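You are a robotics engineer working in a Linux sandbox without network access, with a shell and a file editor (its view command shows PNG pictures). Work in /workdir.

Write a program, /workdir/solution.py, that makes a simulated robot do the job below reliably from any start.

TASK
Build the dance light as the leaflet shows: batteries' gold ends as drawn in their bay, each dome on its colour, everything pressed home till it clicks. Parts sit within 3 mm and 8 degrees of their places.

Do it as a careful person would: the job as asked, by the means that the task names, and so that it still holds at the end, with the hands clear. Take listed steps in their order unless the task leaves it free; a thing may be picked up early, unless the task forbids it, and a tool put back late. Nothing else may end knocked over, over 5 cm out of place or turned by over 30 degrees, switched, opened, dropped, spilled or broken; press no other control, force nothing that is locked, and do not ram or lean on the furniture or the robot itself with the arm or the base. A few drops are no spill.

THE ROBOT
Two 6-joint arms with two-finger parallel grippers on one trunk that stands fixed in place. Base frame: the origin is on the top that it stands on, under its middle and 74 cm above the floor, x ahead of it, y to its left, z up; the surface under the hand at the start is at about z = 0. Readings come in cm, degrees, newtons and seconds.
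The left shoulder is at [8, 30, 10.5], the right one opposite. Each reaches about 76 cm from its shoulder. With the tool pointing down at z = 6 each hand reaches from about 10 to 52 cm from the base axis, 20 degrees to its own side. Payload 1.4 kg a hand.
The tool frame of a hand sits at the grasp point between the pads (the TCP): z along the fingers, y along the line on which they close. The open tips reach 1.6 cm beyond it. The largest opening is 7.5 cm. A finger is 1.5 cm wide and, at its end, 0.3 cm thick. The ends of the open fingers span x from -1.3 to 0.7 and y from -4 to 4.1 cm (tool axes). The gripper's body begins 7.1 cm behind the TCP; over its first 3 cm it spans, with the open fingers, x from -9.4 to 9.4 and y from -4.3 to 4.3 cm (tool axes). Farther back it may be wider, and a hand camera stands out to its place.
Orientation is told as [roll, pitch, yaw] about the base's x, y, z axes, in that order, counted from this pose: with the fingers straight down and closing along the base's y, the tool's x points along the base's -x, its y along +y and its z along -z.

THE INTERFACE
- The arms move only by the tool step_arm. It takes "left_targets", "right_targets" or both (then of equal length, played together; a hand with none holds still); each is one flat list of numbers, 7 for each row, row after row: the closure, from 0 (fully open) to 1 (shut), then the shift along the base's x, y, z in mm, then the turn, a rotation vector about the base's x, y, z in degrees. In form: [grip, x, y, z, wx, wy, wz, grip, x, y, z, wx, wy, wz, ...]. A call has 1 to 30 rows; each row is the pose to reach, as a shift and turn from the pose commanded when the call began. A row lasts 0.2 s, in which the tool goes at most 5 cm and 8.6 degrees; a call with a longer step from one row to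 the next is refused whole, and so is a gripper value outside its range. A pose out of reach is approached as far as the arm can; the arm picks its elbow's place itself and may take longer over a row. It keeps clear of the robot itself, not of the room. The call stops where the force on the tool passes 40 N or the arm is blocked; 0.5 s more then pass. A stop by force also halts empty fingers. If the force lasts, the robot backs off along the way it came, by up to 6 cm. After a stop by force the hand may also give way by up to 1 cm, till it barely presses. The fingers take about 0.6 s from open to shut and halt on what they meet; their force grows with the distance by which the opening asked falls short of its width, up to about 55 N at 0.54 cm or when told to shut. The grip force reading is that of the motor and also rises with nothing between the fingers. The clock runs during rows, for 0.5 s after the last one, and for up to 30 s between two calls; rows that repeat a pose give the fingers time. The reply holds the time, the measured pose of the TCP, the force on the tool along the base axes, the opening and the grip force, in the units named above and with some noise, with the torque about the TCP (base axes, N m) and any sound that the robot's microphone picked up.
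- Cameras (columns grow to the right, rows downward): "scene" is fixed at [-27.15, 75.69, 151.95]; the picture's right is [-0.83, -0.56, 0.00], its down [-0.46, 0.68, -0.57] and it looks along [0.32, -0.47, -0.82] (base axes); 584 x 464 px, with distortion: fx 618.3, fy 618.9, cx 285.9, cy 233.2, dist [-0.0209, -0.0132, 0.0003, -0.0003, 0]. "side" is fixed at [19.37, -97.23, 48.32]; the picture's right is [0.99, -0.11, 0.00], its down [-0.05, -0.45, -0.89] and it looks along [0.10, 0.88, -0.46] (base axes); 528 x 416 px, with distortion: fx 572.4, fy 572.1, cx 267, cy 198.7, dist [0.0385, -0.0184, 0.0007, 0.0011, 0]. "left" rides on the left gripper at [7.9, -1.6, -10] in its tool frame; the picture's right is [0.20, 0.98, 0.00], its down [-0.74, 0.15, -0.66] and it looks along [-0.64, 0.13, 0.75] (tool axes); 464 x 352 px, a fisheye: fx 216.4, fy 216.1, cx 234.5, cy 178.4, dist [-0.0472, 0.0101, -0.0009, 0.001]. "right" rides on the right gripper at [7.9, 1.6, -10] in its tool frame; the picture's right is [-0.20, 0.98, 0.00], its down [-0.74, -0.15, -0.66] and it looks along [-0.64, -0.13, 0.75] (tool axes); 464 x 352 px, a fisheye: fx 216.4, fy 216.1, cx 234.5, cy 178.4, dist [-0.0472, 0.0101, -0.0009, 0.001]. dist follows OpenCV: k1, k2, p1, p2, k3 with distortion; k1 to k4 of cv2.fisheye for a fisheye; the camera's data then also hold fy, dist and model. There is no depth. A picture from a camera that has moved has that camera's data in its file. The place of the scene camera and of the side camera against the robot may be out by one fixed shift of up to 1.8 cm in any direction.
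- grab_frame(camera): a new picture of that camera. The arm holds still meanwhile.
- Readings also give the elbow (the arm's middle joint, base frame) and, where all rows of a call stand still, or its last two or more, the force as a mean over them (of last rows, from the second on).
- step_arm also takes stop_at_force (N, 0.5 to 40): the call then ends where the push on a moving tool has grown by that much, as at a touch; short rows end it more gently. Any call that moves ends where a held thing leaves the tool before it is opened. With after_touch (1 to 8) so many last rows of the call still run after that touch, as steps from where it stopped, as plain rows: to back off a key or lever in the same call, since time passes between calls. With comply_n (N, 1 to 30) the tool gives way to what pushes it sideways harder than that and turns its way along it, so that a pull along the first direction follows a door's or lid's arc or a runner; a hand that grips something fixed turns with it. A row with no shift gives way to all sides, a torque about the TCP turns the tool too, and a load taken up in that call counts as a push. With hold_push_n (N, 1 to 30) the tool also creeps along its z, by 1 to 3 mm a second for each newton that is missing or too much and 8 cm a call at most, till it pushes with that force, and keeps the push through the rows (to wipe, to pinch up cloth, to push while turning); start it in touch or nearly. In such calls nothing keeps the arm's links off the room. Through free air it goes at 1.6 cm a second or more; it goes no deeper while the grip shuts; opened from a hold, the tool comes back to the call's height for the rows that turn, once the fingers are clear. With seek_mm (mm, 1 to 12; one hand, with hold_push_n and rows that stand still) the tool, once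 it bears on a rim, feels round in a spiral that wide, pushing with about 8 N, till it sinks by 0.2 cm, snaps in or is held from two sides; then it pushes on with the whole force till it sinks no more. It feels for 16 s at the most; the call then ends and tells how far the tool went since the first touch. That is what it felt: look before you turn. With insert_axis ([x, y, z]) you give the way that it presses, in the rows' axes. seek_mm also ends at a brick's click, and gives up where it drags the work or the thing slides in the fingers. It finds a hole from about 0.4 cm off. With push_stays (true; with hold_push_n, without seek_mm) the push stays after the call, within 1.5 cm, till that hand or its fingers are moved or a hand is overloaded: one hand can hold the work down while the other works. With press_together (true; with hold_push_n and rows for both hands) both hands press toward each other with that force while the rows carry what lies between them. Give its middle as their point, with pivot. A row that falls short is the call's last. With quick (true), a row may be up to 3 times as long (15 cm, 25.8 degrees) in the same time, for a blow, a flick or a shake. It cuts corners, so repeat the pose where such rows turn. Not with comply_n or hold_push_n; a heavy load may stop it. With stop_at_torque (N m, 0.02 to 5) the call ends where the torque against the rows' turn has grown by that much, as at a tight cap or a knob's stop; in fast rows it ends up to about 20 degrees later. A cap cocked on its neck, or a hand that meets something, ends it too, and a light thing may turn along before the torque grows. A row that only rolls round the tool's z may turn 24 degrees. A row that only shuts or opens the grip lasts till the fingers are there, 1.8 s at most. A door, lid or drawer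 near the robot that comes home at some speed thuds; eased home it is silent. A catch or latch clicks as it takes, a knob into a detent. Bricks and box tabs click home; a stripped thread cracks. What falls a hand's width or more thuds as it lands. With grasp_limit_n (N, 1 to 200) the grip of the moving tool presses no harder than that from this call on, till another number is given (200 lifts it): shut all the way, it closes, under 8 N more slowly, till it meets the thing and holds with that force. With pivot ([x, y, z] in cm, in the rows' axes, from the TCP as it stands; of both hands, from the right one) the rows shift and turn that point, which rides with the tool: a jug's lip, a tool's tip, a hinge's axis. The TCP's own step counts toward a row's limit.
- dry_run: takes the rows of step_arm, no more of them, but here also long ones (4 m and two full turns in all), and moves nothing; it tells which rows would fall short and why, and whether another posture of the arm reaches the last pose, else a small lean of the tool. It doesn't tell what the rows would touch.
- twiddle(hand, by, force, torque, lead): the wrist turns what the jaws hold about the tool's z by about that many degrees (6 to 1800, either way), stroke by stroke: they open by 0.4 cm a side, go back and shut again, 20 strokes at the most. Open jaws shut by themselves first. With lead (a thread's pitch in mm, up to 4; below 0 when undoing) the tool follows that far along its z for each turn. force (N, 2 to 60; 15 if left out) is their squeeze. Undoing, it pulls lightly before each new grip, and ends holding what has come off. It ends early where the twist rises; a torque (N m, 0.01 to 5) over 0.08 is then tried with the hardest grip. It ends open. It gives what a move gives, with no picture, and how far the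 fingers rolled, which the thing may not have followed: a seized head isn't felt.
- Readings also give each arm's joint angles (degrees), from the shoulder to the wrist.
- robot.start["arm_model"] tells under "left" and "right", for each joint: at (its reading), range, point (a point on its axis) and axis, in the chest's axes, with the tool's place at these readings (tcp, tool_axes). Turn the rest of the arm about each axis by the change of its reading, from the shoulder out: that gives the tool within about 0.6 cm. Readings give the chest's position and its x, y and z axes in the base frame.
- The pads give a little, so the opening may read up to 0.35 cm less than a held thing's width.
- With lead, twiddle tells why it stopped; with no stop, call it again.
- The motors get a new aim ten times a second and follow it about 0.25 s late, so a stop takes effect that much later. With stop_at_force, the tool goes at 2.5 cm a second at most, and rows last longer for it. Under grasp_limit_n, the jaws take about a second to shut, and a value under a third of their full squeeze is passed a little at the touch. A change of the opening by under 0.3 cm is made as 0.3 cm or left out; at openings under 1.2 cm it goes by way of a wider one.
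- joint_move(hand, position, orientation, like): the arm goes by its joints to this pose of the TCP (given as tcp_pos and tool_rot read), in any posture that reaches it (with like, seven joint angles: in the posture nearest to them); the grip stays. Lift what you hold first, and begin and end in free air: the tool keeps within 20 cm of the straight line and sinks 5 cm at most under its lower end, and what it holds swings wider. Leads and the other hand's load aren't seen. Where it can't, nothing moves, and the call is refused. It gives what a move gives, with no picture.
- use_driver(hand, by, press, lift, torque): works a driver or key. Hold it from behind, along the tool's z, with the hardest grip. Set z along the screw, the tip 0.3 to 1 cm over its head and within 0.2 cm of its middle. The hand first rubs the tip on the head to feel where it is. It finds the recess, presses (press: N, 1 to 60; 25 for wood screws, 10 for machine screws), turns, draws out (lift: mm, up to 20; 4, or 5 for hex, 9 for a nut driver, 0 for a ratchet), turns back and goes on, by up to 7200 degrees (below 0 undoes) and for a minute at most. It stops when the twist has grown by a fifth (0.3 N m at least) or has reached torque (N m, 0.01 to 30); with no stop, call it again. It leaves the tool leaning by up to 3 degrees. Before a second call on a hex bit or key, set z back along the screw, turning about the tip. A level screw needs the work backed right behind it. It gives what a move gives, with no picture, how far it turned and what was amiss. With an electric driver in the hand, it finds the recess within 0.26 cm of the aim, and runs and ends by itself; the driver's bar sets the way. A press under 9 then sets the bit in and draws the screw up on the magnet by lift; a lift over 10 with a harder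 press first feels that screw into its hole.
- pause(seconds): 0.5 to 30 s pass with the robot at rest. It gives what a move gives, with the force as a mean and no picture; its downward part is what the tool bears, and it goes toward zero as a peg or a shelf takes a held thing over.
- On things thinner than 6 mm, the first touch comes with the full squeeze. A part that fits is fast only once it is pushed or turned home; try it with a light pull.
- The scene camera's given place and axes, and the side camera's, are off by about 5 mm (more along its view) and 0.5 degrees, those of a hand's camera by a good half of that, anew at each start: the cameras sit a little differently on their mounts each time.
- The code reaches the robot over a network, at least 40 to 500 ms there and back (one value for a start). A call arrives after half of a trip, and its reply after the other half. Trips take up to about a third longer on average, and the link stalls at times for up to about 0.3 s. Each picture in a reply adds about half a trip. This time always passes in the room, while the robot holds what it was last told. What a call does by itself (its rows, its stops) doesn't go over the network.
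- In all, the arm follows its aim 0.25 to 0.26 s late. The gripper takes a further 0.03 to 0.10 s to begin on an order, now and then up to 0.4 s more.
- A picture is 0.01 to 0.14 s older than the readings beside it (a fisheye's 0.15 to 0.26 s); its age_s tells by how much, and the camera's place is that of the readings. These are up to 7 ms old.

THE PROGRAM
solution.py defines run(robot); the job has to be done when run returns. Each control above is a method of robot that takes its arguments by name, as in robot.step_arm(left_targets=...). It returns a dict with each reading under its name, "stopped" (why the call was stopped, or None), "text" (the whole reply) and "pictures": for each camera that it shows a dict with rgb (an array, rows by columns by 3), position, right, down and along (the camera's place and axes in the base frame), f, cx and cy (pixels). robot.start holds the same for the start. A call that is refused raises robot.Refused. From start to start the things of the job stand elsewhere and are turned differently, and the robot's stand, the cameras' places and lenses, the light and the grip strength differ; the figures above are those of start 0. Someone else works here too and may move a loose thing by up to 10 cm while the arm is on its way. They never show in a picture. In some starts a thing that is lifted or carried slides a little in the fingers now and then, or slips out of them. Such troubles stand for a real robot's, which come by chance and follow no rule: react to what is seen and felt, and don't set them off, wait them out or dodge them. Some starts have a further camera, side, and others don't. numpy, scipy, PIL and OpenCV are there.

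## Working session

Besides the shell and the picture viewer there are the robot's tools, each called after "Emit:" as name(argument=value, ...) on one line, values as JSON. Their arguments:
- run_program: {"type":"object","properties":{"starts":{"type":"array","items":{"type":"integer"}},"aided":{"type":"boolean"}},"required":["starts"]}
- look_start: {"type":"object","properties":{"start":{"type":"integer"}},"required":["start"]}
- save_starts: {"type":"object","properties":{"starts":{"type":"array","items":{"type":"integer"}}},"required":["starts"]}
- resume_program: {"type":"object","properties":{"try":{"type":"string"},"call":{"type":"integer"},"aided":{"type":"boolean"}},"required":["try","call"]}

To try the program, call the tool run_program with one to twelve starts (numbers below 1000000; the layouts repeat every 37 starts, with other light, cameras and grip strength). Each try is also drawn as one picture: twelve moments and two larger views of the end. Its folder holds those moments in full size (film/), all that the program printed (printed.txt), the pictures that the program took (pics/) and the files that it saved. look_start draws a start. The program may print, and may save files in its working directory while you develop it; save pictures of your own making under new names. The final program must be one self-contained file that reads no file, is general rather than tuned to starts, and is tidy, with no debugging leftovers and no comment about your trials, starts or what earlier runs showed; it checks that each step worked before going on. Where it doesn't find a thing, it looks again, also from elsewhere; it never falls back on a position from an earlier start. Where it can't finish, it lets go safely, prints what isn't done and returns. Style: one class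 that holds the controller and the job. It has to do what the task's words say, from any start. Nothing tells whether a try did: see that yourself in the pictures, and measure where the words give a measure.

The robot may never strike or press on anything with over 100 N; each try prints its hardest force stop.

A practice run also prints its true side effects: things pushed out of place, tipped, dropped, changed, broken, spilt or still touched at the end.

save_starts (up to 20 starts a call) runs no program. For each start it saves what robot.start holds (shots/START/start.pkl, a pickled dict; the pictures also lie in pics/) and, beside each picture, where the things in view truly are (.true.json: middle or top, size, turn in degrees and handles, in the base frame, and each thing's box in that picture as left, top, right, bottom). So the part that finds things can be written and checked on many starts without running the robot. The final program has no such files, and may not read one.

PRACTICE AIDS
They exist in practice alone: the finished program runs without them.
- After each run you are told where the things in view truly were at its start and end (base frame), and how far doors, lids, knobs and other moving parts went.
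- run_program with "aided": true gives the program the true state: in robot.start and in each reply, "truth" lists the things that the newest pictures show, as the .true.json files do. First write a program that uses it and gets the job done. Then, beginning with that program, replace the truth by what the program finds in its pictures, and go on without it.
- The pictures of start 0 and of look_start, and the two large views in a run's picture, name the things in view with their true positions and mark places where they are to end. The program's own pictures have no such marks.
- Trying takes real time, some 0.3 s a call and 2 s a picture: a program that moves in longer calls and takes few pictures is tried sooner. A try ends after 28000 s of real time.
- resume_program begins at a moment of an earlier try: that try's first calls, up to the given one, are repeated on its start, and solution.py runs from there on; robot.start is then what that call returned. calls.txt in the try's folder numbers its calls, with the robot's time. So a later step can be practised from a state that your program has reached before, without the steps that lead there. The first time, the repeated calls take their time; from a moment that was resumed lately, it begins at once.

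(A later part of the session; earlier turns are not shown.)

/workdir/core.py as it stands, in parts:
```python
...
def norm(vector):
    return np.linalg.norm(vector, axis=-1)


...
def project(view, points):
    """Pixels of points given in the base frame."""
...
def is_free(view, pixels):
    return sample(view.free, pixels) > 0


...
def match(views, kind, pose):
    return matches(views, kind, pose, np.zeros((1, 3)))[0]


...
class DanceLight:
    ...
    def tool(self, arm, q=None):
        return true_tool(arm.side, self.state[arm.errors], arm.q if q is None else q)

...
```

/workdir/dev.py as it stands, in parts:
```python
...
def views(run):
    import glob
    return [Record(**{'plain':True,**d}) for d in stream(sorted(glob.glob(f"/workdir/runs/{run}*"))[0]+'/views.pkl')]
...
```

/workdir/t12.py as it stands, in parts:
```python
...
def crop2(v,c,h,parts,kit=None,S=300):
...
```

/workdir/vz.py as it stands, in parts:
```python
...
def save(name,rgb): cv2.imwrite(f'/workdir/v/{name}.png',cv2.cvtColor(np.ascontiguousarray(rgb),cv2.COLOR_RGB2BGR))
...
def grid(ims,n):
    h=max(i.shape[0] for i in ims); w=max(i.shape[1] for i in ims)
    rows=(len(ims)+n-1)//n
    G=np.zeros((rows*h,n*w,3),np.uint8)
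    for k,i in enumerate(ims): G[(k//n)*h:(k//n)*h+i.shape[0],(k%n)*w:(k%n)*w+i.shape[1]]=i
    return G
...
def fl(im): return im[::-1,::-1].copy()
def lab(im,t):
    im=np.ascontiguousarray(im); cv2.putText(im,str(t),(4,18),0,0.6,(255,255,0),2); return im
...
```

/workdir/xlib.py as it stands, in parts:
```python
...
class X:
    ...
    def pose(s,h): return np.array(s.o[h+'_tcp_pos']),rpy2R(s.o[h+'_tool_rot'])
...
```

```bash
cd /workdir && cat src/e_room.py dev.py solution.py build.py vz.py t12.py t28.py
```

```text
# ---------------------------------------------------------------- seeing the room

CELL = 0.25
CELLS = np.stack(np.meshgrid(np.arange(0, 84, CELL), np.arange(-72, 72, CELL), indexing='ij'), -1)
MAT_SIZE = np.array([29.4, 21.0])
LEAFLET_SIZE, LEAFLET_LEAN = (42, 30), 27
TUB_HEIGHT, WOOD_HEIGHT = 11, 0.8


def clarity(view, points, pixels=None):
    """How well a picture shows points on the table: best from near and above."""
    away = view.pose[:3, 3] - points
    return (30 * np.maximum(away[..., 2], 0) / norm(away) ** 2) ** 3 * is_free(view, project(view, points) if pixels is None else pixels)


def clearest(views, place):
    """The two or three pictures that show a place best."""
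    marks = np.array([clarity(view, np.r_[place, 1] + circle(1.5, 0, 4)).min() for view in views])
    return [views[k] for rank, k in enumerate(np.argsort(-marks)[:3]) if marks[k] >= (0, 0.03, 0.2)[rank] * marks.max()]


def overhead(views, height, *names, backdrop=None):
    """Maps of a level plane: how well each cell is seen, and how much it has of each of the named looks.

    With a backdrop, only what is seen against its cells counts.
    """
    points = np.dstack([CELLS, np.broadcast_to(height, CELLS.shape[:2])]).astype(np.float32)
    seen, maps = 1e-3, [0] * len(names)
    for view in views:
        pixels, eye = project(view, points), view.pose[:3, 3]
        weight = np.float32(clarity(view, points, pixels))
        if backdrop is not None:
            weight *= at_cells(backdrop, points + (points - eye) * points[..., 2:] / (eye[2] - points[..., 2:]))
        seen = seen + weight
        maps = [total + weight * look_at(view, name, pixels) for total, name in zip(maps, names)]
    return [seen] + [total / seen for total in maps]


def mean_over(chart, size):
    """The mean of a map over a rectangle round each cell."""
    cells = 2 * np.round(np.array(size) / CELL / 2).astype(int) + 1
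    return cv2.blur(np.float32(chart), (int(cells[1]), int(cells[0])), borderType=cv2.BORDER_CONSTANT)


def peaks(chart, apart, least, most):
    """The places of a map's highest peaks."""
    chart, found = chart.copy(), []
    while len(found) < most and chart.max() > least:
        found.append(CELLS[np.unravel_index(chart.argmax(), chart.shape)])
        chart[norm(CELLS - found[-1]) < apart] = 0
    return found


def at_cells(chart, places):
    return sample(np.float32(chart), ((places[..., :2] - CELLS[0, 0]) / CELL)[..., ::-1])


def patches(mask, least):
    """The upright rectangles (middle, half size) round a map's patches that cover at least so much."""
    stats = cv2.connectedComponentsWithStats(np.uint8(mask))[2][1:]
    return [(CELLS[0, 0] + CELL * (np.array([top, left]) + np.array([rows - 1, columns - 1]) / 2),
             CELL * np.array([rows, columns]) / 2) for left, top, columns, rows, area in stats if area * CELL ** 2 > least]


def room_round(solids, height):
    """How far each cell of a level plane is from the solids."""
    points = np.dstack([CELLS, np.broadcast_to(height, CELLS.shape[:2])])
    return np.min([distance(solid, points) for solid in solids], 0)


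def ground(room, places):
    """The height of the table, or of a mat, at the places."""
    return MAT * np.any([(np.abs(places[..., :2] - mat) < MAT_SIZE / 2).all(-1) for mat in room.mats], 0)


def map_room(views):
    """The mats, the leaflet, the tub and the wall, and which cells are open table."""
    mat = overhead(views, MAT, 'mat')[1]
    room = Record(mats=peaks(mean_over(mat, MAT_SIZE), MAT_SIZE[0], 0.4, 2))
    if len(room.mats) < 2:
        return None
    room.solids = [box(shift(*middle, MAT / 2), (*MAT_SIZE / 2, MAT / 2)) for middle in room.mats]

    seen, paper, table = overhead(views, 0, 'paper', 'table')
    strip = mean_over(paper, (1.5, LEAFLET_SIZE[0]))
    foot = peaks(np.roll(strip, -3, 0) - np.roll(strip, 4, 0), 1, 0.25, 1)
    if not foot:
        return None
    x, y, yaw = combinations(np.arange(-1.5, 1.6, CELL), np.arange(-6, 6.1, 0.5), np.arange(-10, 11))
    feet = shift(foot[0][0] + x, foot[0][1] + y, 0) @ turn(2, yaw)
    inside = np.stack(combinations((0.4, 0.9), np.linspace(-0.49, 0.49, 40) * LEAFLET_SIZE[0], [0]), 1)
    foot = feet[(at_cells(paper, apply(feet, inside)) - at_cells(paper, apply(feet, inside - 1.3 * X))).sum(1).argmax()]
    tall = [box(foot @ turn(1, LEAFLET_LEAN) @ shift(10, 0, LEAFLET_SIZE[1] / 2),
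                (10.2, LEAFLET_SIZE[0] / 2 + 0.5, LEAFLET_SIZE[1] / 2 + 0.5))]

    tub = mean_over(overhead(views, TUB_HEIGHT, 'tub')[1], (1, 1)) > 0.6
    tall += [box(shift(*middle, TUB_HEIGHT / 2), (*half + 0.7, TUB_HEIGHT / 2 + 0.5)) for middle, half in patches(tub, 40)]

    beside = np.abs(np.abs(CELLS[0, :, 1] - foot[1, 3]) - LEAFLET_SIZE[0] / 2 - 18) < 10
    rows = np.average(table[:, beside], 1, seen[:, beside]) > 0.4
    tall.append(box(shift(CELLS[rows, 0, 0].max(initial=foot[0, 3] + 15) + 10, 0, 30), (10, 90, 30)))

    bare = cv2.morphologyEx(np.uint8(table + mat > 0.5), cv2.MORPH_CLOSE, np.ones((41, 41), np.uint8)) > 0
    room.open = bare & (room_round(tall + ROBOT_FEET, 0.1) > 0.3) & (CELLS[..., 0] > 5)
    room.solids += tall
    return room


def find_wood(views, room, parts):
    """The wooden rings, rails and holders on the mats."""
    wood = (overhead(views, MAT + 0.6, 'wood')[1] > 0.4) & (mean_over(ground(room, CELLS), (1.5, 1.5)) > 0.99 * MAT)
    for part in parts:
        if part.kind in ('battery', 'dome', 'ball'):
            wood &= norm(CELLS - part.pose[:2, 3]) > 0.5 + np.abs(skin(part.kind, 8) @ part.pose[:2, :3].T).max()
    return [box(shift(*middle, MAT + WOOD_HEIGHT / 2), (*half, WOOD_HEIGHT / 2), half.min())
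            for middle, half in patches(wood, 0.4)]


def cover_chart(edges):
    """How much like the outline of the cover a map's edges are round each cell."""
    points = np.stack(combinations(*[np.arange(-28, 29) * CELL] * 2, [0]), 1)
    best = 0
    for yaw in range(0, 180, 6):
        away = distance(box(turn(2, yaw), PLATE * [1, 1, 100]), points).reshape(57, 57)
        rim, inner = np.abs(away) < 0.3, (away < -0.6) & (away > -1.6)
        best = np.maximum(best, cv2.filter2D(np.float32(edges), -1, np.float32(rim / rim.sum() - inner / inner.sum())))
    return best


def levels_near(room, place):
    """The heights of what a part near a place may rest on."""
    return np.unique(ground(room, place[:2] + circle(2, 0, 8)[:, :2]))


def find_parts(views, room, where):
    """The parts that rest on the given cells, the plainest first."""
    level = ground(room, CELLS)
    *colours, gold, pale, wood, mat, table, edges = overhead(
        views, level + 1.2, *HUES, 'gold', 'pale', 'wood', 'mat', 'table', 'glitter', backdrop=room.open)[1:]
    flat = overhead(views, level + 0.3, 'glitter', backdrop=room.open)[1]
    glitter = mean_over(overhead(views, level + 4.2, 'glitter')[1], (5, 5)) * (room_round(room.solids[2:], 3.75) > 3)
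    odd = mean_over(0.5 * edges + 0.5 * np.where(level > 0, 1 - mat, 1 - table) - wood, (1.5, 1.5))
    odd *= (mean_over(room.open, (6, 6)) > 0.99) * (1 - 3 * np.abs(mean_over(level, (3, 3)) - level))
    # What to look for: kinds, colour, a map of where they may be, its least peak, how many peaks, and how far off.
    searches = [(['dome'], colour, mean_over(chart, (2, 2)), 0.35, 3, 1.0) for colour, chart in zip(HUES, colours)]
    searches += [(['battery'], None, mean_over(gold, (1.5, 1.5)), 0.25, 6, 2.2),
                 (['ball'], None, glitter, 0.3, 3, 2.4),
                 (['cover'], None, cover_chart(flat), 0.06, 5, 1.0),
                 (['bulb', 'knob'], None, mean_over(pale, (1, 1)), 0.3, 14, 0.8),
                 (['spindle'], None, odd, 0.3, 6, 1.2)]
    parts, space = [], np.where(where & room.open, 9.0, 0.0)
    for kinds, colour, chart, least, most, reach in searches:
        margin = 0.3 if 'bulb' in kinds else 0.9
        for place in peaks(chart * (space > margin), 1.3 * max(reach, KINDS[kinds[0]].width), least, most):
            if at_cells(space, place) > margin:
                near = clearest(views, place)
                guesses = [Record(kind=kind, colour=colour, seat=None, built=False) for kind in kinds]
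                for part in guesses:
                    part.pose, part.fit, _ = locate(near, part, place, levels_near(room, place), reach, 30)
                part = max(guesses, key=lambda part: part.fit - 0.14 * (part.kind == 'knob'))
                DEBUG.append((kinds, colour, place, at_cells(chart, place).round(2), [round(float(f.fit), 2) for f in guesses], middle_of(part.kind, part.pose), part.pose[:3, 2]))
                part.fit -= 0.12 * (part.kind == 'spindle' and part.pose[2, 2] < 0.5)
                if part.fit > KINDS[part.kind].least:
                    parts.append(part)
                    space = np.minimum(space, room_round(part_solids(part.kind, part.pose), middle_of(part.kind, part.pose)[2]))
    return sorted(parts, key=lambda part: -part.fit)
DEBUG = []


def gold_side(view, kit, seat):
    """Above zero if the battery drawn on the bay's floor at a seat has its gold end toward the base's y."""
    total = 0
    for sign in (1, -1):
        points = apply(kit, np.stack(combinations(BAY[0] + np.array([-0.5, 0, 0.5]), seat + sign * np.array([0.9, 1.3, 1.7]),
                                                  [BAY[2]]), 1))
        pixels = project(view, points)
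        colours = sample(view.rgb, pixels)[is_free(view, pixels) & ~hidden(view, points, kit_solids(kit))]
        if len(colours) < 6:
            return 0
        total += sign * warmth(colours.mean(0))
    return total
"""development harness: logs all calls, prints notes"""
import sys, pickle, time, traceback
sys.path.insert(0,'/workdir')
import core
from core import *
np.set_printoptions(precision=2,suppress=True,linewidth=200)
class Spy:
    def __init__(s,r):
        s._r=r; s.start=r.start; s.Refused=r.Refused; s.n=0; s.truth=r.start.get('truth'); s.f=open('calls.pkl','wb')
    def __getattr__(s,name):
        def call(**k):
            o=getattr(s._r,name)(**k); s.n+=1
            if o.get('truth'): s.truth=o['truth']
            pickle.dump((s.n,name,k,{a:b for a,b in o.items() if a!='pictures'}),s.f); s.f.flush()
            return o
        return call
class Dev(DanceLight):
    def __init__(s,robot):
        s.vf=open('views.pkl','wb'); s.nv=0; s.tag=''; s.t0=time.time()
        super().__init__(Spy(robot))
    def note(s,*w):
        if w[0]=='kit':
            if abs(w[2][:3]).max()<.25 and s.robot.n>45: return
            w=(w[0],w[1],w[2],w[4])
        if w[0]=='stock': w=('stock',' '.join(f'{c or k}:{f}@{p[0]:.0f},{p[1]:.0f}' for k,c,f,p in w[1]))
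        print(f"[{s.robot.n} {s.reply['time']:.0f}s]",*[(round(float(x),2) if isinstance(x,(float,np.floating)) else x) for x in w],flush=True)
    def look(s,arm):
        v=super().look(arm); v.n=s.nv; s.nv+=1
        pickle.dump(dict(vars(v),arm=arm.name,q=arm.q,seat=arm.seat,width=arm.width,tag=s.tag,call=s.robot.n,state=s.state.copy(),truth=s.robot.truth,
            held=arm.held and dict(vars(arm.held))),s.vf); s.vf.flush()
        return v
    only=None; resume=None
    def prepare(s):
        if s.resume:
            run,n=s.resume; import glob
            vars(s).update(pickle.load(open(glob.glob(f'/workdir/runs/{run}*')[0]+f'/snap{n}.pkl','rb'))); s.read(s.robot.start)
        else: super().prepare()
        if s.only: s.stages=[st for st in s.stages if st[0].kind in s.only]
    def do_one(s,steps):
        pickle.dump({k:v for k,v in vars(s).items() if k not in('robot','vf','reply','t0','nv')}|{'arms':[Record(**{**vars(a),'lens':Record(**{k:v for k,v in vars(a.lens).items() if k not in('looks','edges')})}) for a in s.arms]},open(f'snap{s.robot.n}.pkl','wb'))
        super().do_one(steps)
    def show(s,arm,*w):
        o=s.reply; T=s.tool(arm)
        s.note(*w,arm.name[0],'p',T[:3,3],'F',arm.force,'T',np.array(o[arm.name+'_torque']),'w',arm.width,o[arm.name+'_grip_force'],'cmd-q',arm.command-arm.motors,o['stopped'] or '')
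    def save_state(s):
        pickle.dump((s.state,s.covariance,[(a.seat,a.slack,a.command,a.play,a.grip) for a in s.arms],s.robot.n),open('state.pkl','wb'))
    def load_state(s,run):
        s.state,s.covariance,A,n=pickle.load(open(f'/workdir/runs/{run}/state.pkl','rb'))
        for a,x in zip(s.arms,A): a.seat,a.slack,a.command,a.play,a.grip=x; a.q=a.motors-a.slack
def stream(path):
    out=[]
    with open(path,'rb') as f:
        while True:
            try: out.append(pickle.load(f))
            except (EOFError,pickle.UnpicklingError): return out
def views(run):
    import glob
    return [Record(**{'plain':True,**d}) for d in stream(sorted(glob.glob(f"/workdir/runs/{run}*"))[0]+'/views.pkl')]
def calls(run):
    import glob
    return stream(sorted(glob.glob(f"/workdir/runs/{run}*"))[0]+'/calls.pkl')
def startup(d,gauge=True):
    for a in d.arms: d.follow(a,[PARKED])
    d.state[34:]=30,3,0
    if gauge:
        b=[t for t in d.robot.truth if 'base' in t['name']][0]
        K=shift(*b['centre'][:2],0)@turn(2,b['yaw']); d.state[34:]=*apply(K,HUB)[:2],b['yaw']; d.covariance[34:,34:]=np.diag([.03,.03,.3])**2
    d.room=[box(shift(63,5,15),(15,60,15)),box(shift(30,3,4),(25,55,5))]
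    for a in d.arms:
        Q=d.viewpoints(a,[30,3,4],30); d.travel(a,Q[np.abs(Q-a.q).max(1).argmin()])
        d.sight_kit(a,d.look(a)); d.calibrate(a); d.travel(a,PARKED)
def room0(d,dx=0,dy=0):
    d.ground=lambda p: np.where((abs(p[...,0]-35.75-dx)<14.75)&((abs(p[...,1]-19.5-dy)<10.5)|(abs(p[...,1]+33.5-dy)<10.5)),.8,0.)
    d.room=[box(shift(35.75+dx,19.5+dy,.4),(14.75,10.5,.4)),box(shift(35.75+dx,-33.5+dy,.4),(14.75,10.5,.4)),
            box(shift(53+dx,-3+dy,0)@turn(1,25)@shift(3,0,15),(3.5,21,16)),box(shift(48+dx,52+dy,5.5),(17,14,6)),box(shift(80+dx,0,20),(4,80,30))]
def closeup(d,a,P,reach,slant,n=1,tag='',gap=1.5):
    """n views at about that slant, spread in azimuth"""
    Q=np.vstack([d.viewpoints(a,P,reach,slant+8,4000,gap) for k in range(3)])
    C=(d.tool(a,Q)@a.seat)[:,:3,3]-P; s=angle_between(C,Z); k=s>slant-8; Q=Q[k]; C=C[k]
    if not len(Q): d.note('no view',tag); return
    ch=[np.abs(Q-a.q).max(1).argmin()]
    while len(ch)<n: ch.append(angle_between(C[:,None],C[ch]).min(1).argmax())
    for i in ch:
        d.tag=tag; d.travel(a,Q[i]); d.look(a)
def face(v,P,half=2.5,k=50,up=Z):
    """perspective view centred on P, plane through P square to the ray, k px/cm"""
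    P=np.asarray(P,float); r=unit(P-v.pose[:3,3]); u=unit(up-r*(up@r)); x=np.cross(r,u)
    hx,hy=(half,half) if np.isscalar(half) else half
    a,b=np.meshgrid(np.arange(-hx,hx,1/k),np.arange(hy,-hy,-1/k))
    return cv2.remap(v.rgb,project(v,P+a[...,None]*x+b[...,None]*u).astype(np.float32),None,cv2.INTER_CUBIC)
def plane(v,T,hx,hy,k=50):
    """picture on the x-y plane of pose T"""
    a,b=np.meshgrid(np.arange(-hx,hx,1/k),np.arange(hy,-hy,-1/k))
    return cv2.remap(v.rgb,project(v,T[:3,3]+a[...,None]*T[:3,0]+b[...,None]*T[:3,1]).astype(np.float32),None,cv2.INTER_CUBIC)
def ticks(im,k=50,g=1.0):
    im=(255*(im/255.)**g).astype(np.uint8); h,w=im.shape[:2]
    for i in range(-20,21):
        for j in range(-20,21):
            x,y=w//2+int(i*k),h//2+int(j*k)
            if 0<=x<w and 0<=y<h: cv2.circle(im,(x,y),2 if i==j==0 else 1,(255,0,255),-1)
    return im
def truth_parts(d,T=None):
    """parts from the truth (start 0 has the three unlisted ones added)"""
    T=T or json.load(open('/workdir/shots/0/pics/000_scene.true.json'))['things']; P=[]
    for t in T:
        n=t['name']; c=np.array(t['centre'],float); y=t['yaw']
        if 'base' in n: continue
        kind='cover' if 'cover' in n else 'battery' if 'battery' in n else 'bulb' if 'bulb' in n else 'dome' if 'dome' in n else 'knob' if 'wheel' in n else n
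        if kind=='battery': pose=frame(c,turn(2,y)[:3,1])
        elif kind=='cover': pose=shift(c-[0,0,.9])@turn(2,y)
        else: pose=frame(c,Z if t['tilt']<45 else turn(2,y)[:3,0])@shift(0,0,{'bulb':-.9,'dome':-1.7,'knob':-.9}[kind])
        P.append(Record(kind=kind,colour=n.split()[0] if kind=='dome' else None,pose=pose,built=False,seat=None,grasp=None))
    for kind,c in (('knob',(35.75,-44.1,.8)),('spindle',(38.1,-34.12,2.0)),('ball',(44.57,-29.1,5.3))):
        P.append(Record(kind=kind,colour=None,pose=shift(c),built=False,seat=None,grasp=None))
    return P
def overlay(v,parts,k=3):
    im=cv2.resize(v.rgb,None,fx=k,fy=k,interpolation=cv2.INTER_CUBIC)
    for kind,pose in parts:
        for u in project(v,apply(pose,skin(kind,24))): cv2.circle(im,tuple(int(x) for x in np.round((u+.5)*k-.5)),1,(255,0,255),-1)
    return im
import json
import sys
sys.path.insert(0,'/workdir')
from dev import *
def run(robot):
    d=Dev(robot); d.only=('spindle','ball'); d.build()
import glob
open('/workdir/core.py','w').write('\n\n'.join(open(f).read().rstrip('\n')+'\n' for f in sorted(glob.glob('/workdir/src/*.py'))).replace('\n\n\n    # ----','\n\n    # ----'))
import cv2, numpy as np, pickle, json, sys
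def load(s): return pickle.load(open(f'/workdir/shots/{s}/start.pkl','rb'))
def save(name,rgb): cv2.imwrite(f'/workdir/v/{name}.png',cv2.cvtColor(np.ascontiguousarray(rgb),cv2.COLOR_RGB2BGR))
def up(im,k): return cv2.resize(im,None,fx=k,fy=k,interpolation=cv2.INTER_CUBIC)
def grid(ims,n):
    h=max(i.shape[0] for i in ims); w=max(i.shape[1] for i in ims)
    rows=(len(ims)+n-1)//n
    G=np.zeros((rows*h,n*w,3),np.uint8)
    for k,i in enumerate(ims): G[(k//n)*h:(k//n)*h+i.shape[0],(k%n)*w:(k%n)*w+i.shape[1]]=i
    return G
def rd(p): return cv2.cvtColor(cv2.imread(p),cv2.COLOR_BGR2RGB)
def fl(im): return im[::-1,::-1].copy()
def lab(im,t):
    im=np.ascontiguousarray(im); cv2.putText(im,str(t),(4,18),0,0.6,(255,255,0),2); return im
def pics(run):
    L=pickle.load(open(f'/workdir/runs/{run}/log.pkl','rb')); out=[]; last=None
    for n,t,k,o in L:
        if 'left_tcp_pos' in o: last=o
        if n=='grab_frame': out.append((k['camera'],t,o['pictures'][k['camera']],last))
    return out
from dev import *
import vz,sys
def crop2(v,c,h,parts,kit=None,S=300):
    u=project(v,c); k=216/norm(v.pose[:3,3]-c); z=S/2/(h*k)
    im=cv2.warpAffine(v.rgb,np.array([[z,0,S/2-z*u[0]],[0,z,S/2-z*u[1]]]),(S,S),flags=cv2.INTER_CUBIC)
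    im=(255*(im/255.)**.75).astype(np.uint8)
    def dots(px,col):
        for p in px:
            a=(p-u)*z+S/2
            if abs(a).max()<1e3: cv2.circle(im,tuple(int(x*16) for x in a),10,col,-1,cv2.LINE_AA,4)
    for kind,pose in parts: dots(outline(v,kind,pose).pixels,(255,0,255))
    if kit is not None:
        for s in SOCKETS:
            for r,hh,n in ((1.9,0,30),(1.08,.6,20),(.4,.6,10)): dots(project(v,apply(kit,s+circle(r,hh,n))),(0,255,255))
    return im
def heldcrops(run,kind,h=3,S=300):
    ims=[]
    for v in views(run):
        if v.held and v.held['kind']==kind:
            P=v.tool@v.held['grasp']
            ims.append(vz.lab(vz.fl(crop2(v,apply(v.tool,[0,0,1.3]),h,[(kind,P)],kit_pose(v.state[34:]),S)),f'{v.call} {v.tag[5:]}'))
        elif v.tag=='left '+kind: ims.append(vz.lab(vz.fl(crop2(v,apply(v.tool,[0,0,1.3])-3*Z,h,[],kit_pose(v.state[34:]),S)),f'{v.call} {v.tag}'))
    return ims
if __name__=='__main__':
    vz.save('a',vz.grid(heldcrops(sys.argv[1],sys.argv[2],float(sys.argv[3])),5))
from dev import *
run,a,b=sys.argv[1],int(sys.argv[2]),int(sys.argv[3])
for n,name,k,o in calls(run):
    if a<=n<=b:
        h='left' if 'left_targets' in k or k.get('hand')=='left' or k.get('camera')=='left' else 'right'
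        rows=len(k.get(h+'_targets',[]))//7
        print(n,name[:4],h[0],rows,'t',o['time'],np.array(o[h+'_tcp_pos']),np.array(o[h+'_tool_rot']),'F',np.array(o[h+'_ft_force']),'w',o[h+'_gripper_width'],o.get('heard') or '',o.get('stopped') or '')
```

```bash
cd /workdir && for s in 0 19 34; do echo "=== $s"; sed -n '/===== ball/,$p' runs/024_start$s/printed.txt | cut -c1-170 | head -60; done
```

```text
=== 0
[116 238s] ===== ball None [ 2.8  0.  14.3] [ 45.4  -28.52   5.28]
[124 248s] inspect 3 [-0.02  0.08 -0.03] [-0.01 -0.    1.  ] 0.57 0.29
[124 248s] plan right True 11.89 1.95 [ 0.39  0.67 -0.64] [ 0.7  -0.31 -0.64] [  57.5     6.    101.64   67.13  137.86 -104.55]
[128 260s] hover [ 0.04 -0.08 -0.01] 0.66 -0.0
[131 265s] shut 1.87 [0.15 0.06 0.81]
[143 285s] held [ 0.07 -0.04 -0.05] 0.78 0.61 1.87
[148 297s] peck [0. 0. 0.] [ 0.15 -0.32  0.16] 3.1 0.51 0.06
[149 299s] press 18 [-0.22 -0.19 -0.33] [-0.5  1.3 20.1] False None
[150 300s] press 25 [-0.17 -0.12 -0.76] [ 0.3  0.5 23.2] True None
The dance light is built.
=== 19
[121 238s] ===== ball None [ 2.8  0.  14.3] [ 40.06 -31.2    4.78]
[128 247s] inspect 3 [ 0.33 -0.06 -0.08] [-0.74  0.43 -0.51] 0.33 0.0
[130 252s] inspect 4 [ 0.31 -0.07 -0.08] [-0.74  0.44 -0.51] 0.32 0.02
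[130 252s] plan right [ 38.   -26.     4.75] 4.99 1.95 [ 0.56 -0.33 -0.76] [ 0.5  -0.46 -0.74] [ 27.62   0.92 130.25  35.99 130.14  79.33]
[134 263s] hover [ 0.01 -0.16  0.02] 0.07 -0.0
[140 272s] shut 0.0 [ 0.03 -0.01  1.3 ]
Setback: the fingers missed the ball
[148 282s] ===== ball None [ 2.8  0.  14.3] [ 40.38 -31.27   4.7 ]
[154 291s] inspect 3 [ 0.35 -0.18  0.01] [-0.83 -0.2  -0.52] 0.21 0.01
[156 295s] inspect 4 [0.22 0.24 0.02] [-0.83 -0.22 -0.51] 0.24 0.03
Setback: the ball is not where it was seen
[178 334s] kit left [-0.25 -0.16 -0.01 -0.15  0.48 -0.08] [ 30.07   1.05 -47.56]
[197 367s] stock cover:0.94@21,36 bulb:0.92@24,28 knob:0.91@46,-18 red:0.88@28,-20 bulb:0.88@35,16 yellow:0.85@32,-40 orange:0.85@18,-14 green:0.81@14,-22 purple:0.81@22,
[197 367s] ===== ball None [ 2.8  0.  14.3] [ 40.53 -31.47   4.85]
[204 397s] inspect 3 [-0.17 -0.18 -0.13] [-0.86 -0.03 -0.51] 0.41 0.07
[206 401s] inspect 4 [-0.15 -0.17 -0.14] [-0.86 -0.03 -0.51] 0.37 0.02
[206 401s] plan right [ 38.   -24.     4.75] 4.43 1.95 [ 0.65  0.03 -0.76] [ 0.33  0.57 -0.75] [-11.8    2.19 128.62  37.13  52.04 -66.51]
[210 411s] hover [-0.05  0.07  0.11] 0.14 -0.0
[214 417s] shut 1.89 [0.02 0.08 1.37]
[231 440s] inspect 3 [-0.15  0.36 -0.05] [-0.45 -0.82 -0.35] 0.58 0.04
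[233 445s] inspect 4 [-0.19  0.32 -0.03] [-0.45 -0.81 -0.37] 0.56 0.01
[233 445s] plan right True 10.81 1.95 [ 0.38  0.69 -0.62] [ 0.85 -0.18 -0.5 ] [ 75.73  18.11  93.16  69.11 150.34 -93.97]
[238 456s] hover [ 0.25 -0.17  0.17] 0.4 -0.0
[242 463s] shut 1.89 [-0.13 -0.01  0.97]
[255 486s] held [ 0.02  0.13 -0.05] 1.28 0.7 1.89
[260 495s] peck [0. 0. 0.] [ 0.34 -0.27  1.05] 7.0 0.0 0.0
[264 504s] peck [ 0.    0.   -0.05] [ 0.03 -0.06  0.98] 7.2 0.0 0.0
[268 513s] peck [-0.04  0.08 -0.1 ] [-0.05  0.    0.95] 5.9 0.0 0.0
[273 524s] peck [ 0.08  0.12 -0.12] [0.16 0.15 1.  ] 6.9 0.0 0.0
[276 532s] peck [-0.08  0.16 -0.12] [-0.02  0.15  0.93] 8.8 0.0 0.0
[280 541s] peck [ 0.16 -0.08 -0.14] [ 0.28 -0.12  0.96] 7.5 0.0 0.0
[285 552s] peck [-0.08 -0.16 -0.14] [-0.09 -0.2   0.99] 7.0 0.0 0.0
[290 563s] peck [-0.2   0.04 -0.14] [-0.29  0.11  0.96] 7.8 0.0 0.0
[295 574s] peck [ 0.16 -0.04 -0.15] [ 0.31 -0.12  1.03] 6.6 0.0 0.0
[300 586s] peck [ 0.12 -0.04 -0.14] [-0.13  0.07  0.55] 6.9 0.01 0.0
[305 596s] peck [ 0.12 -0.08 -0.15] [ 0.07 -0.11  0.61] 6.8 0.01 0.0
[310 605s] peck [ 0.2   0.04 -0.15] [0.1  0.04 0.55] 6.2 0.01 0.0
[315 616s] peck [-0.24 -0.08 -0.16] [-0.34 -0.1   0.42] 6.0 0.04 0.0
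[320 626s] peck [-0.24 -0.08 -0.16] [-0.16 -0.13  0.45] 6.1 0.04 0.0
[331 639s] held [ 0.04 -0.06 -0.08] 1.5 0.73 1.89
[336 647s] peck [0. 0. 0.] [ 0.04 -0.21  0.47] 5.6 0.15 0.02
[337 650s] press 18 [-0.12  0.04 -0.29] [-1.9  2.2 19.9] False None
[343 661s] peck [ 0.04  0.   -0.45] [ 0.23 -0.4   0.37] 6.0 0.0 0.0
[348 672s] peck [ 0.08  0.04 -0.64] [ 0.08 -0.    0.25] 6.4 0.0 0.0
[353 682s] peck [-0.04  0.12 -0.69] [0.05 0.29 0.18] 7.9 0.0 0.0
[358 692s] peck [-0.12  0.04 -0.7 ] [-0.03 -0.    0.06] 6.4 0.0 0.0
[362 701s] peck [ 0.28  0.04 -0.71] [0.11 0.02 0.12] 6.5 0.0 0.0
[367 712s] peck [ 0.32  0.   -0.72] [0.22 0.11 0.14] 8.0 0.0 0.0
[372 722s] peck [ 0.28 -0.12 -0.72] [ 0.27 -0.17  0.24] 8.1 0.0 0.0
[376 731s] peck [-0.16  0.12 -0.72] [-0.22  0.03 -0.12] 6.1 0.04 0.0
[381 741s] peck [-0.16  0.12 -0.72] [-0.23  0.07 -0.14] 4.7 0.04 0.0
[386 752s] peck [-0.16  0.12 -0.72] [-0.21 -0.   -0.13] 4.7 0.03 0.0
[391 762s] peck [-0.16  0.16 -0.72] [-0.23  0.24 -0.14] 6.5 0.04 0.0
[396 772s] peck [-0.16  0.16 -0.72] [-0.13  0.18 -0.06] 7.2 0.02 0.0
[399 780s] peck [-0.16 -0.16 -0.72] [-0.08 -0.02  0.01] 5.7 0.0 0.0
[410 794s] held [ 0.29 -0.14 -0.04] 1.09 0.54 1.89
[415 804s] peck [0. 0. 0.] [-0.09 -0.29 -0.04] 5.1 0.69 0.08
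[416 806s] press 18 [-0.14  0.04 -0.31] [-2.6  0.8 19.8] False None
[417 807s] press 25 [-0.15 -0.03 -0.5 ] [-2.6  1.6 22.3] False None
[423 819s] peck [ 0.    0.   -0.09] [-0.02 -0.14 -0.08] 4.7 0.39 0.56
=== 34
[115 245s] ===== ball None [ 2.8  0.  14.3] [44.81 -5.82  4.72]
[121 255s] inspect 3 [-0.14  0.12  0.14] [ 0.74 -0.66 -0.11] 0.53 0.12
[121 255s] plan right [ 42.   -16.     4.75] 6.31 1.95 [ 0.19  0.11 -0.98] [ 0.2  -0.35 -0.92] [ 42.66  40.22  77.71  66.76 113.88 -54.12]
[125 264s] hover [ 0.13 -0.04  0.09] 0.4 -0.0
[128 268s] shut 1.9 [ 0.02 -0.07  1.16]
[148 303s] inspect 3 [-0.41 -0.33 -0.13] [ 0.03  0.86 -0.52] 0.51 0.09
[150 306s] inspect 4 [-0.43 -0.32 -0.11] [ 0.03  0.86 -0.51] 0.55 0.09
[150 306s] plan left True 8.17 1.95 [-0.02 -0.77 -0.63] [ 0.86  0.38 -0.34] [ 66.53   4.05 118.82  63.56 159.22 -85.56]
[154 317s] hover [-0.33 -0.09  0.45] 0.35 -0.0
[157 322s] shut 1.9 [-0.17  0.03  0.8 ]
[168 338s] held [-0.64 -0.21 -0.29] 1.71 0.5 1.9
[173 347s] peck [0. 0. 0.] [0.16 0.29 0.59] 4.0 0.03 0.0
[176 355s] peck [ 0.04  0.   -0.39] [0.31 0.14 0.51] 6.6 0.0 0.0
[181 365s] peck [ 0.04  0.   -0.53] [0.12 0.15 0.54] 6.5 0.0 0.0
[184 373s] peck [ 0.04 -0.08 -0.56] [ 0.25 -0.03  0.49] 7.5 0.0 0.0
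[188 382s] peck [ 0.   -0.04 -0.58] [-0.03 -0.05  0.56] 6.7 0.0 0.0
[193 392s] peck [ 0.08 -0.16 -0.57] [ 0.14 -0.1   0.52] 6.3 0.0 0.0
[196 400s] peck [-0.12  0.12 -0.58] [-0.08  0.18  0.57] 6.4 0.0 0.0
[201 410s] peck [-0.08 -0.2  -0.57] [-0.06 -0.36  0.57] 7.3 0.0 0.0
[206 420s] peck [-0.2  -0.04 -0.57] [-0.22  0.05  0.57] 7.4 0.0 0.0
[210 429s] peck [ 0.12 -0.24 -0.56] [ 0.11 -0.35  0.55] 5.5 0.0 0.0
[215 439s] peck [-0.12 -0.16 -0.56] [-0.13 -0.11  0.55] 6.8 0.0 0.0
[218 447s] peck [ 0.32 -0.2  -0.56] [ 0.33 -0.31  0.52] 7.2 0.0 0.0
[223 458s] peck [ 0.4  -0.08 -0.56] [ 0.34 -0.01  0.5 ] 6.6 0.0 0.0
[228 468s] peck [ 0.04  0.04 -0.56] [0.01 0.15 0.52] 6.4 0.0 0.0
[237 479s] held [-0.09 -0.18 -0.03] 1.72 0.62 1.9
[242 489s] peck [0. 0. 0.] [0.08 0.31 0.47] 5.9 0.08 0.01
[247 500s] peck [ 0.04  0.04 -0.41] [0.22 0.14 0.45] 5.6 0.01 0.0
[250 507s] peck [ 0.04 -0.04 -0.61] [ 0.21 -0.01  0.47] 7.3 0.0 0.0
[253 514s] peck [-0.04  0.   -0.64] [0.13 0.11 0.45] 7.4 0.0 0.0
[256 522s] peck [-0.04 -0.04 -0.65] [0.1  0.01 0.44] 7.1 0.0 0.0
[261 533s] peck [-0.08 -0.08 -0.65] [-0.14 -0.06  0.44] 7.0 0.0 0.0
[266 544s] peck [ 0.08 -0.2  -0.66] [ 0.04 -0.18  0.45] 5.7 0.0 0.0
[270 552s] peck [-0.12  0.16 -0.66] [-0.13  0.22  0.47] 6.4 0.0 0.0
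[274 562s] peck [ 0.28 -0.2  -0.65] [ 0.31 -0.17  0.4 ] 6.1 0.0 0.0
[279 572s] peck [ 0.4   0.08 -0.66] [0.41 0.06 0.42] 4.8 0.0 0.0
[282 580s] peck [-0.08  0.08 -0.66] [-0.13  0.01  0.45] 8.0 0.0 0.0
[287 590s] peck [ 0.12 -0.32 -0.66] [ 0.25 -0.58  0.45] 6.6 0.0 0.0
[290 598s] peck [ 0.12 -0.32 -0.66] [ 0.18 -0.11  0.45] 6.5 0.0 0.0
[294 607s] peck [-0.08 -0.28 -0.66] [-0.17 -0.3   0.5 ] 7.4 0.0 0.0
[305 624s] held [-0.05 -0.04 -0.01] 0.78 0.65 1.9
[310 634s] peck [0. 0. 0.] [0.11 0.26 0.47] 5.5 0.1 0.01
[313 641s] peck [ 0.08  0.12 -0.4 ] [0.39 0.33 0.38] 5.8 0.0 0.0
[316 649s] peck [ 0.08  0.   -0.64] [0.25 0.09 0.41] 5.9 0.0 0.0
[319 657s] peck [ 0.04 -0.04 -0.67] [ 0.09 -0.08  0.42] 7.2 0.0 0.0
[323 666s] peck [-0.08  0.04 -0.68] [-0.05  0.07  0.43] 6.9 0.0 0.0
[328 677s] peck [ 0.28 -0.12 -0.69] [ 0.17 -0.13  0.39] 6.6 0.0 0.0
[331 684s] peck [-0.12 -0.12 -0.7 ] [-0.04 -0.05  0.47] 7.0 0.0 0.0
[335 693s] peck [ 0.36 -0.08 -0.69] [ 0.38 -0.05  0.38] 8.1 0.0 0.0
[340 704s] peck [-0.04 -0.28 -0.7 ] [ 0.07 -0.48  0.44] 7.2 0.0 0.0
[345 715s] peck [-0.12  0.24 -0.7 ] [-0.17  0.32  0.45] 5.8 0.0 0.0
[348 723s] peck [-0.08 -0.24 -0.7 ] [-0.13 -0.25  0.48] 7.2 0.0 0.0
[352 732s] peck [-0.24  0.04 -0.69] [-0.23  0.06  0.45] 8.0 0.0 0.0
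[357 742s] peck [ 0.24 -0.28 -0.69] [ 0.26 -0.19  0.39] 7.8 0.0 0.0
[361 751s] peck [ 0.08  0.16 -0.7 ] [0.02 0.14 0.39] 6.9 0.0 0.0
Setback: the ball did not click home
Setback: there is no place for the ball
Setback: there is no place for the ball
Setback: there is no place for the ball
Setback: there is no place for the ball
```

```bash
cd /workdir && cat > t29.py <<'EOF'
from t12 import *
ims=[]
for s in sys.argv[1:]:
    V=[v for v in views(f'024_start{s}') if v.held and v.held['kind']=='ball']
    for v in V[:4]:
        P=v.tool@v.held['grasp']
        ims.append(vz.lab(vz.fl(crop2(v,P[:3,3]+1*P[:3,2],7.5,[('ball',P)],None,380)),f'{s} {v.call}'))
    ims+= [np.zeros((380,380,3),np.uint8)]*(-len(ims)%4)
vz.save('a',vz.grid(ims,4))
EOF
python3 t29.py 0 19 34
```

```text
(no output)
```

View /workdir/v/a.png

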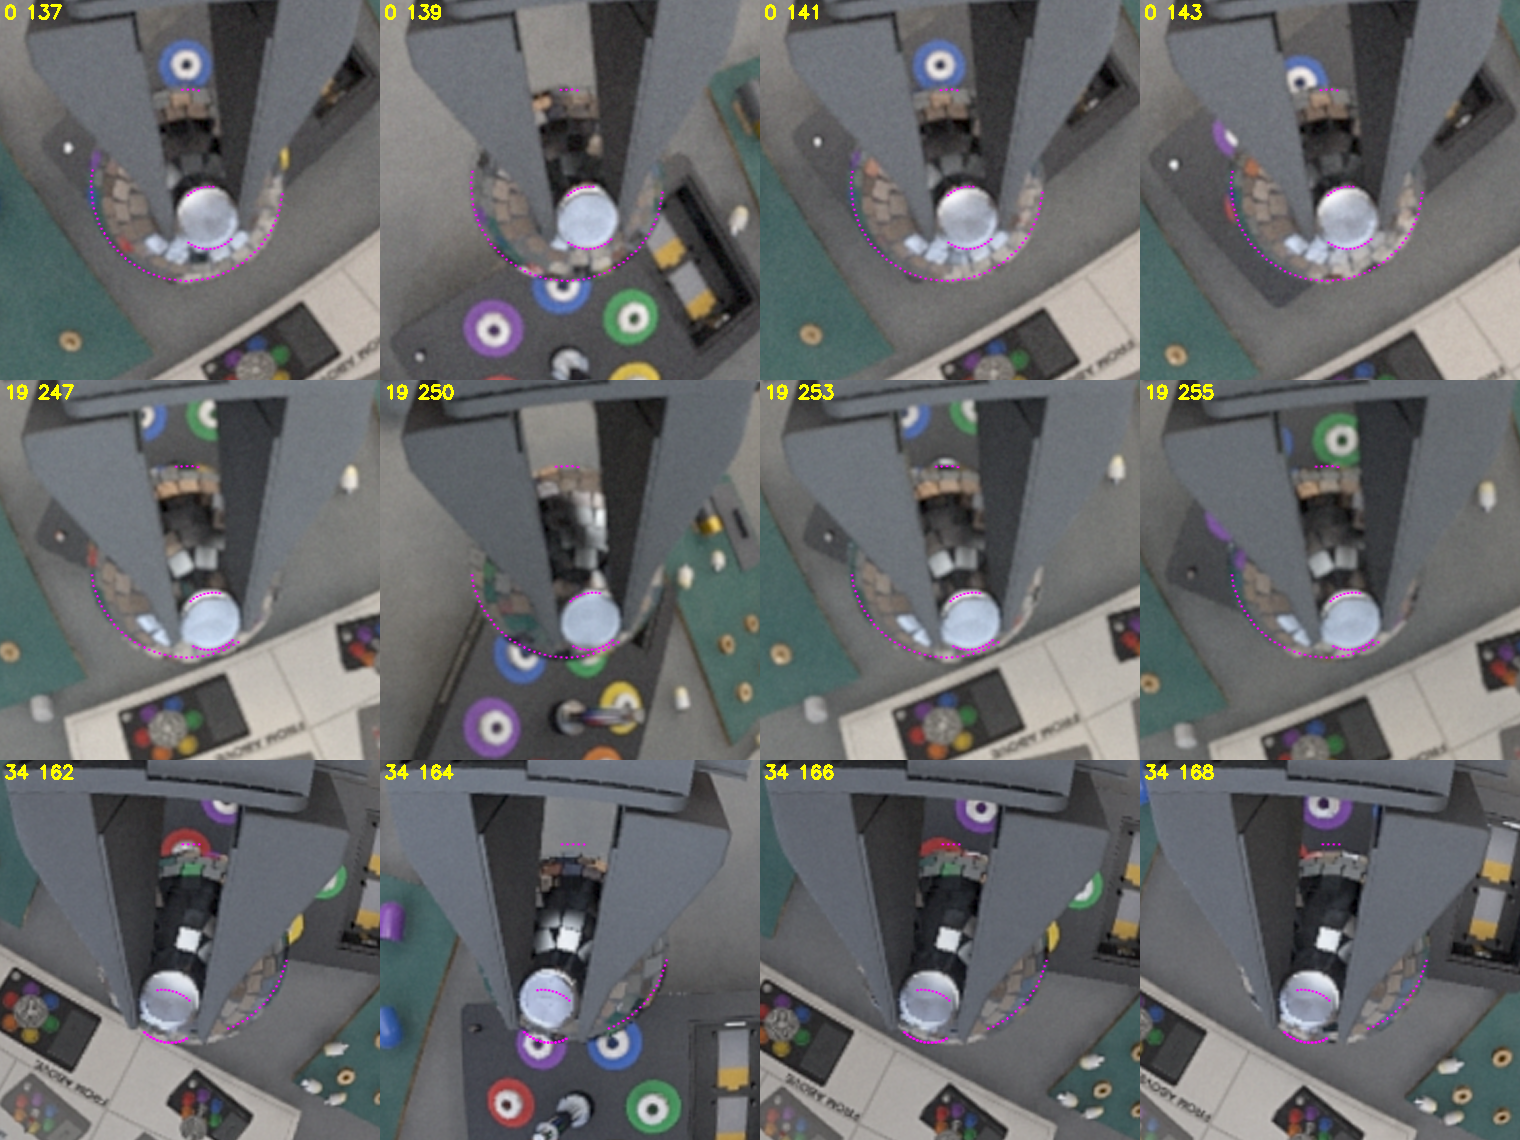

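```bash
cd /workdir && cat > t30.py <<'EOF'
from t12 import *
ims=[]
def balls(run):
    import re
    out=[]
    for l in open(f'runs/{run}/printed.txt'):
        m=re.match(r'\[(\d+) .*===== ball None \[.*?\] \[(.*?)\]',l)
        if m: out.append((int(m.group(1)),np.array(m.group(2).split(),float)))
    return out
if __name__=='__main__':
  for s in sys.argv[1:]:
    run=f'024_start{s}'
    n,c=balls(run)[0]
    V=[v for v in views(run) if not v.held and norm(v.pose[:3,3]-c)<38 and is_free(v,project(v,c[None]))[0] and v.call<n+14]
    V.sort(key=lambda v:norm(v.pose[:3,3]-c))
    for v in V[:5]:
        ims.append(vz.lab(vz.fl(crop2(v,c,6.5,[],None,300)),f'{s} {v.call} {norm(v.pose[:3,3]-c):.0f}'))
    ims+= [np.zeros((300,300,3),np.uint8)]*(-len(ims)%5)
  vz.save('a',vz.grid(ims,5))
EOF
python3 t30.py 19 34 7 30 35; for s in 7 30 35; do sed -n '/===== ball/,$p' runs/024_start$s/printed.txt | cut -c1-150 | head -4; done
```

```text
[152 310s] ===== ball None [ 2.8  0.  14.3] [47.88 -0.54  4.01]
Setback: there is no way to take the ball
[156 336s] ===== ball None [ 2.8  0.  14.3] [47.88 -0.54  4.01]
Setback: there is no way to take the ball
[121 240s] ===== ball None [ 2.8  0.  14.3] [51.57 -8.34  3.92]
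[130 257s] inspect 3 [ 0.14  0.   -0.03] [ 0.83 -0.22 -0.51] 0.44 0.0
[132 262s] inspect 4 [ 0.11  0.04 -0.04] [ 0.86 -0.05 -0.51] 0.48 0.01
Setback: there is no way to take the ball
[111 215s] ===== ball None [ 2.8  0.  14.3] [ 64.03 -28.69   3.99]
Setback: there is no way to take the ball
[115 224s] ===== ball None [ 2.8  0.  14.3] [ 64.03 -28.69   3.99]
Setback: there is no way to take the ball
```

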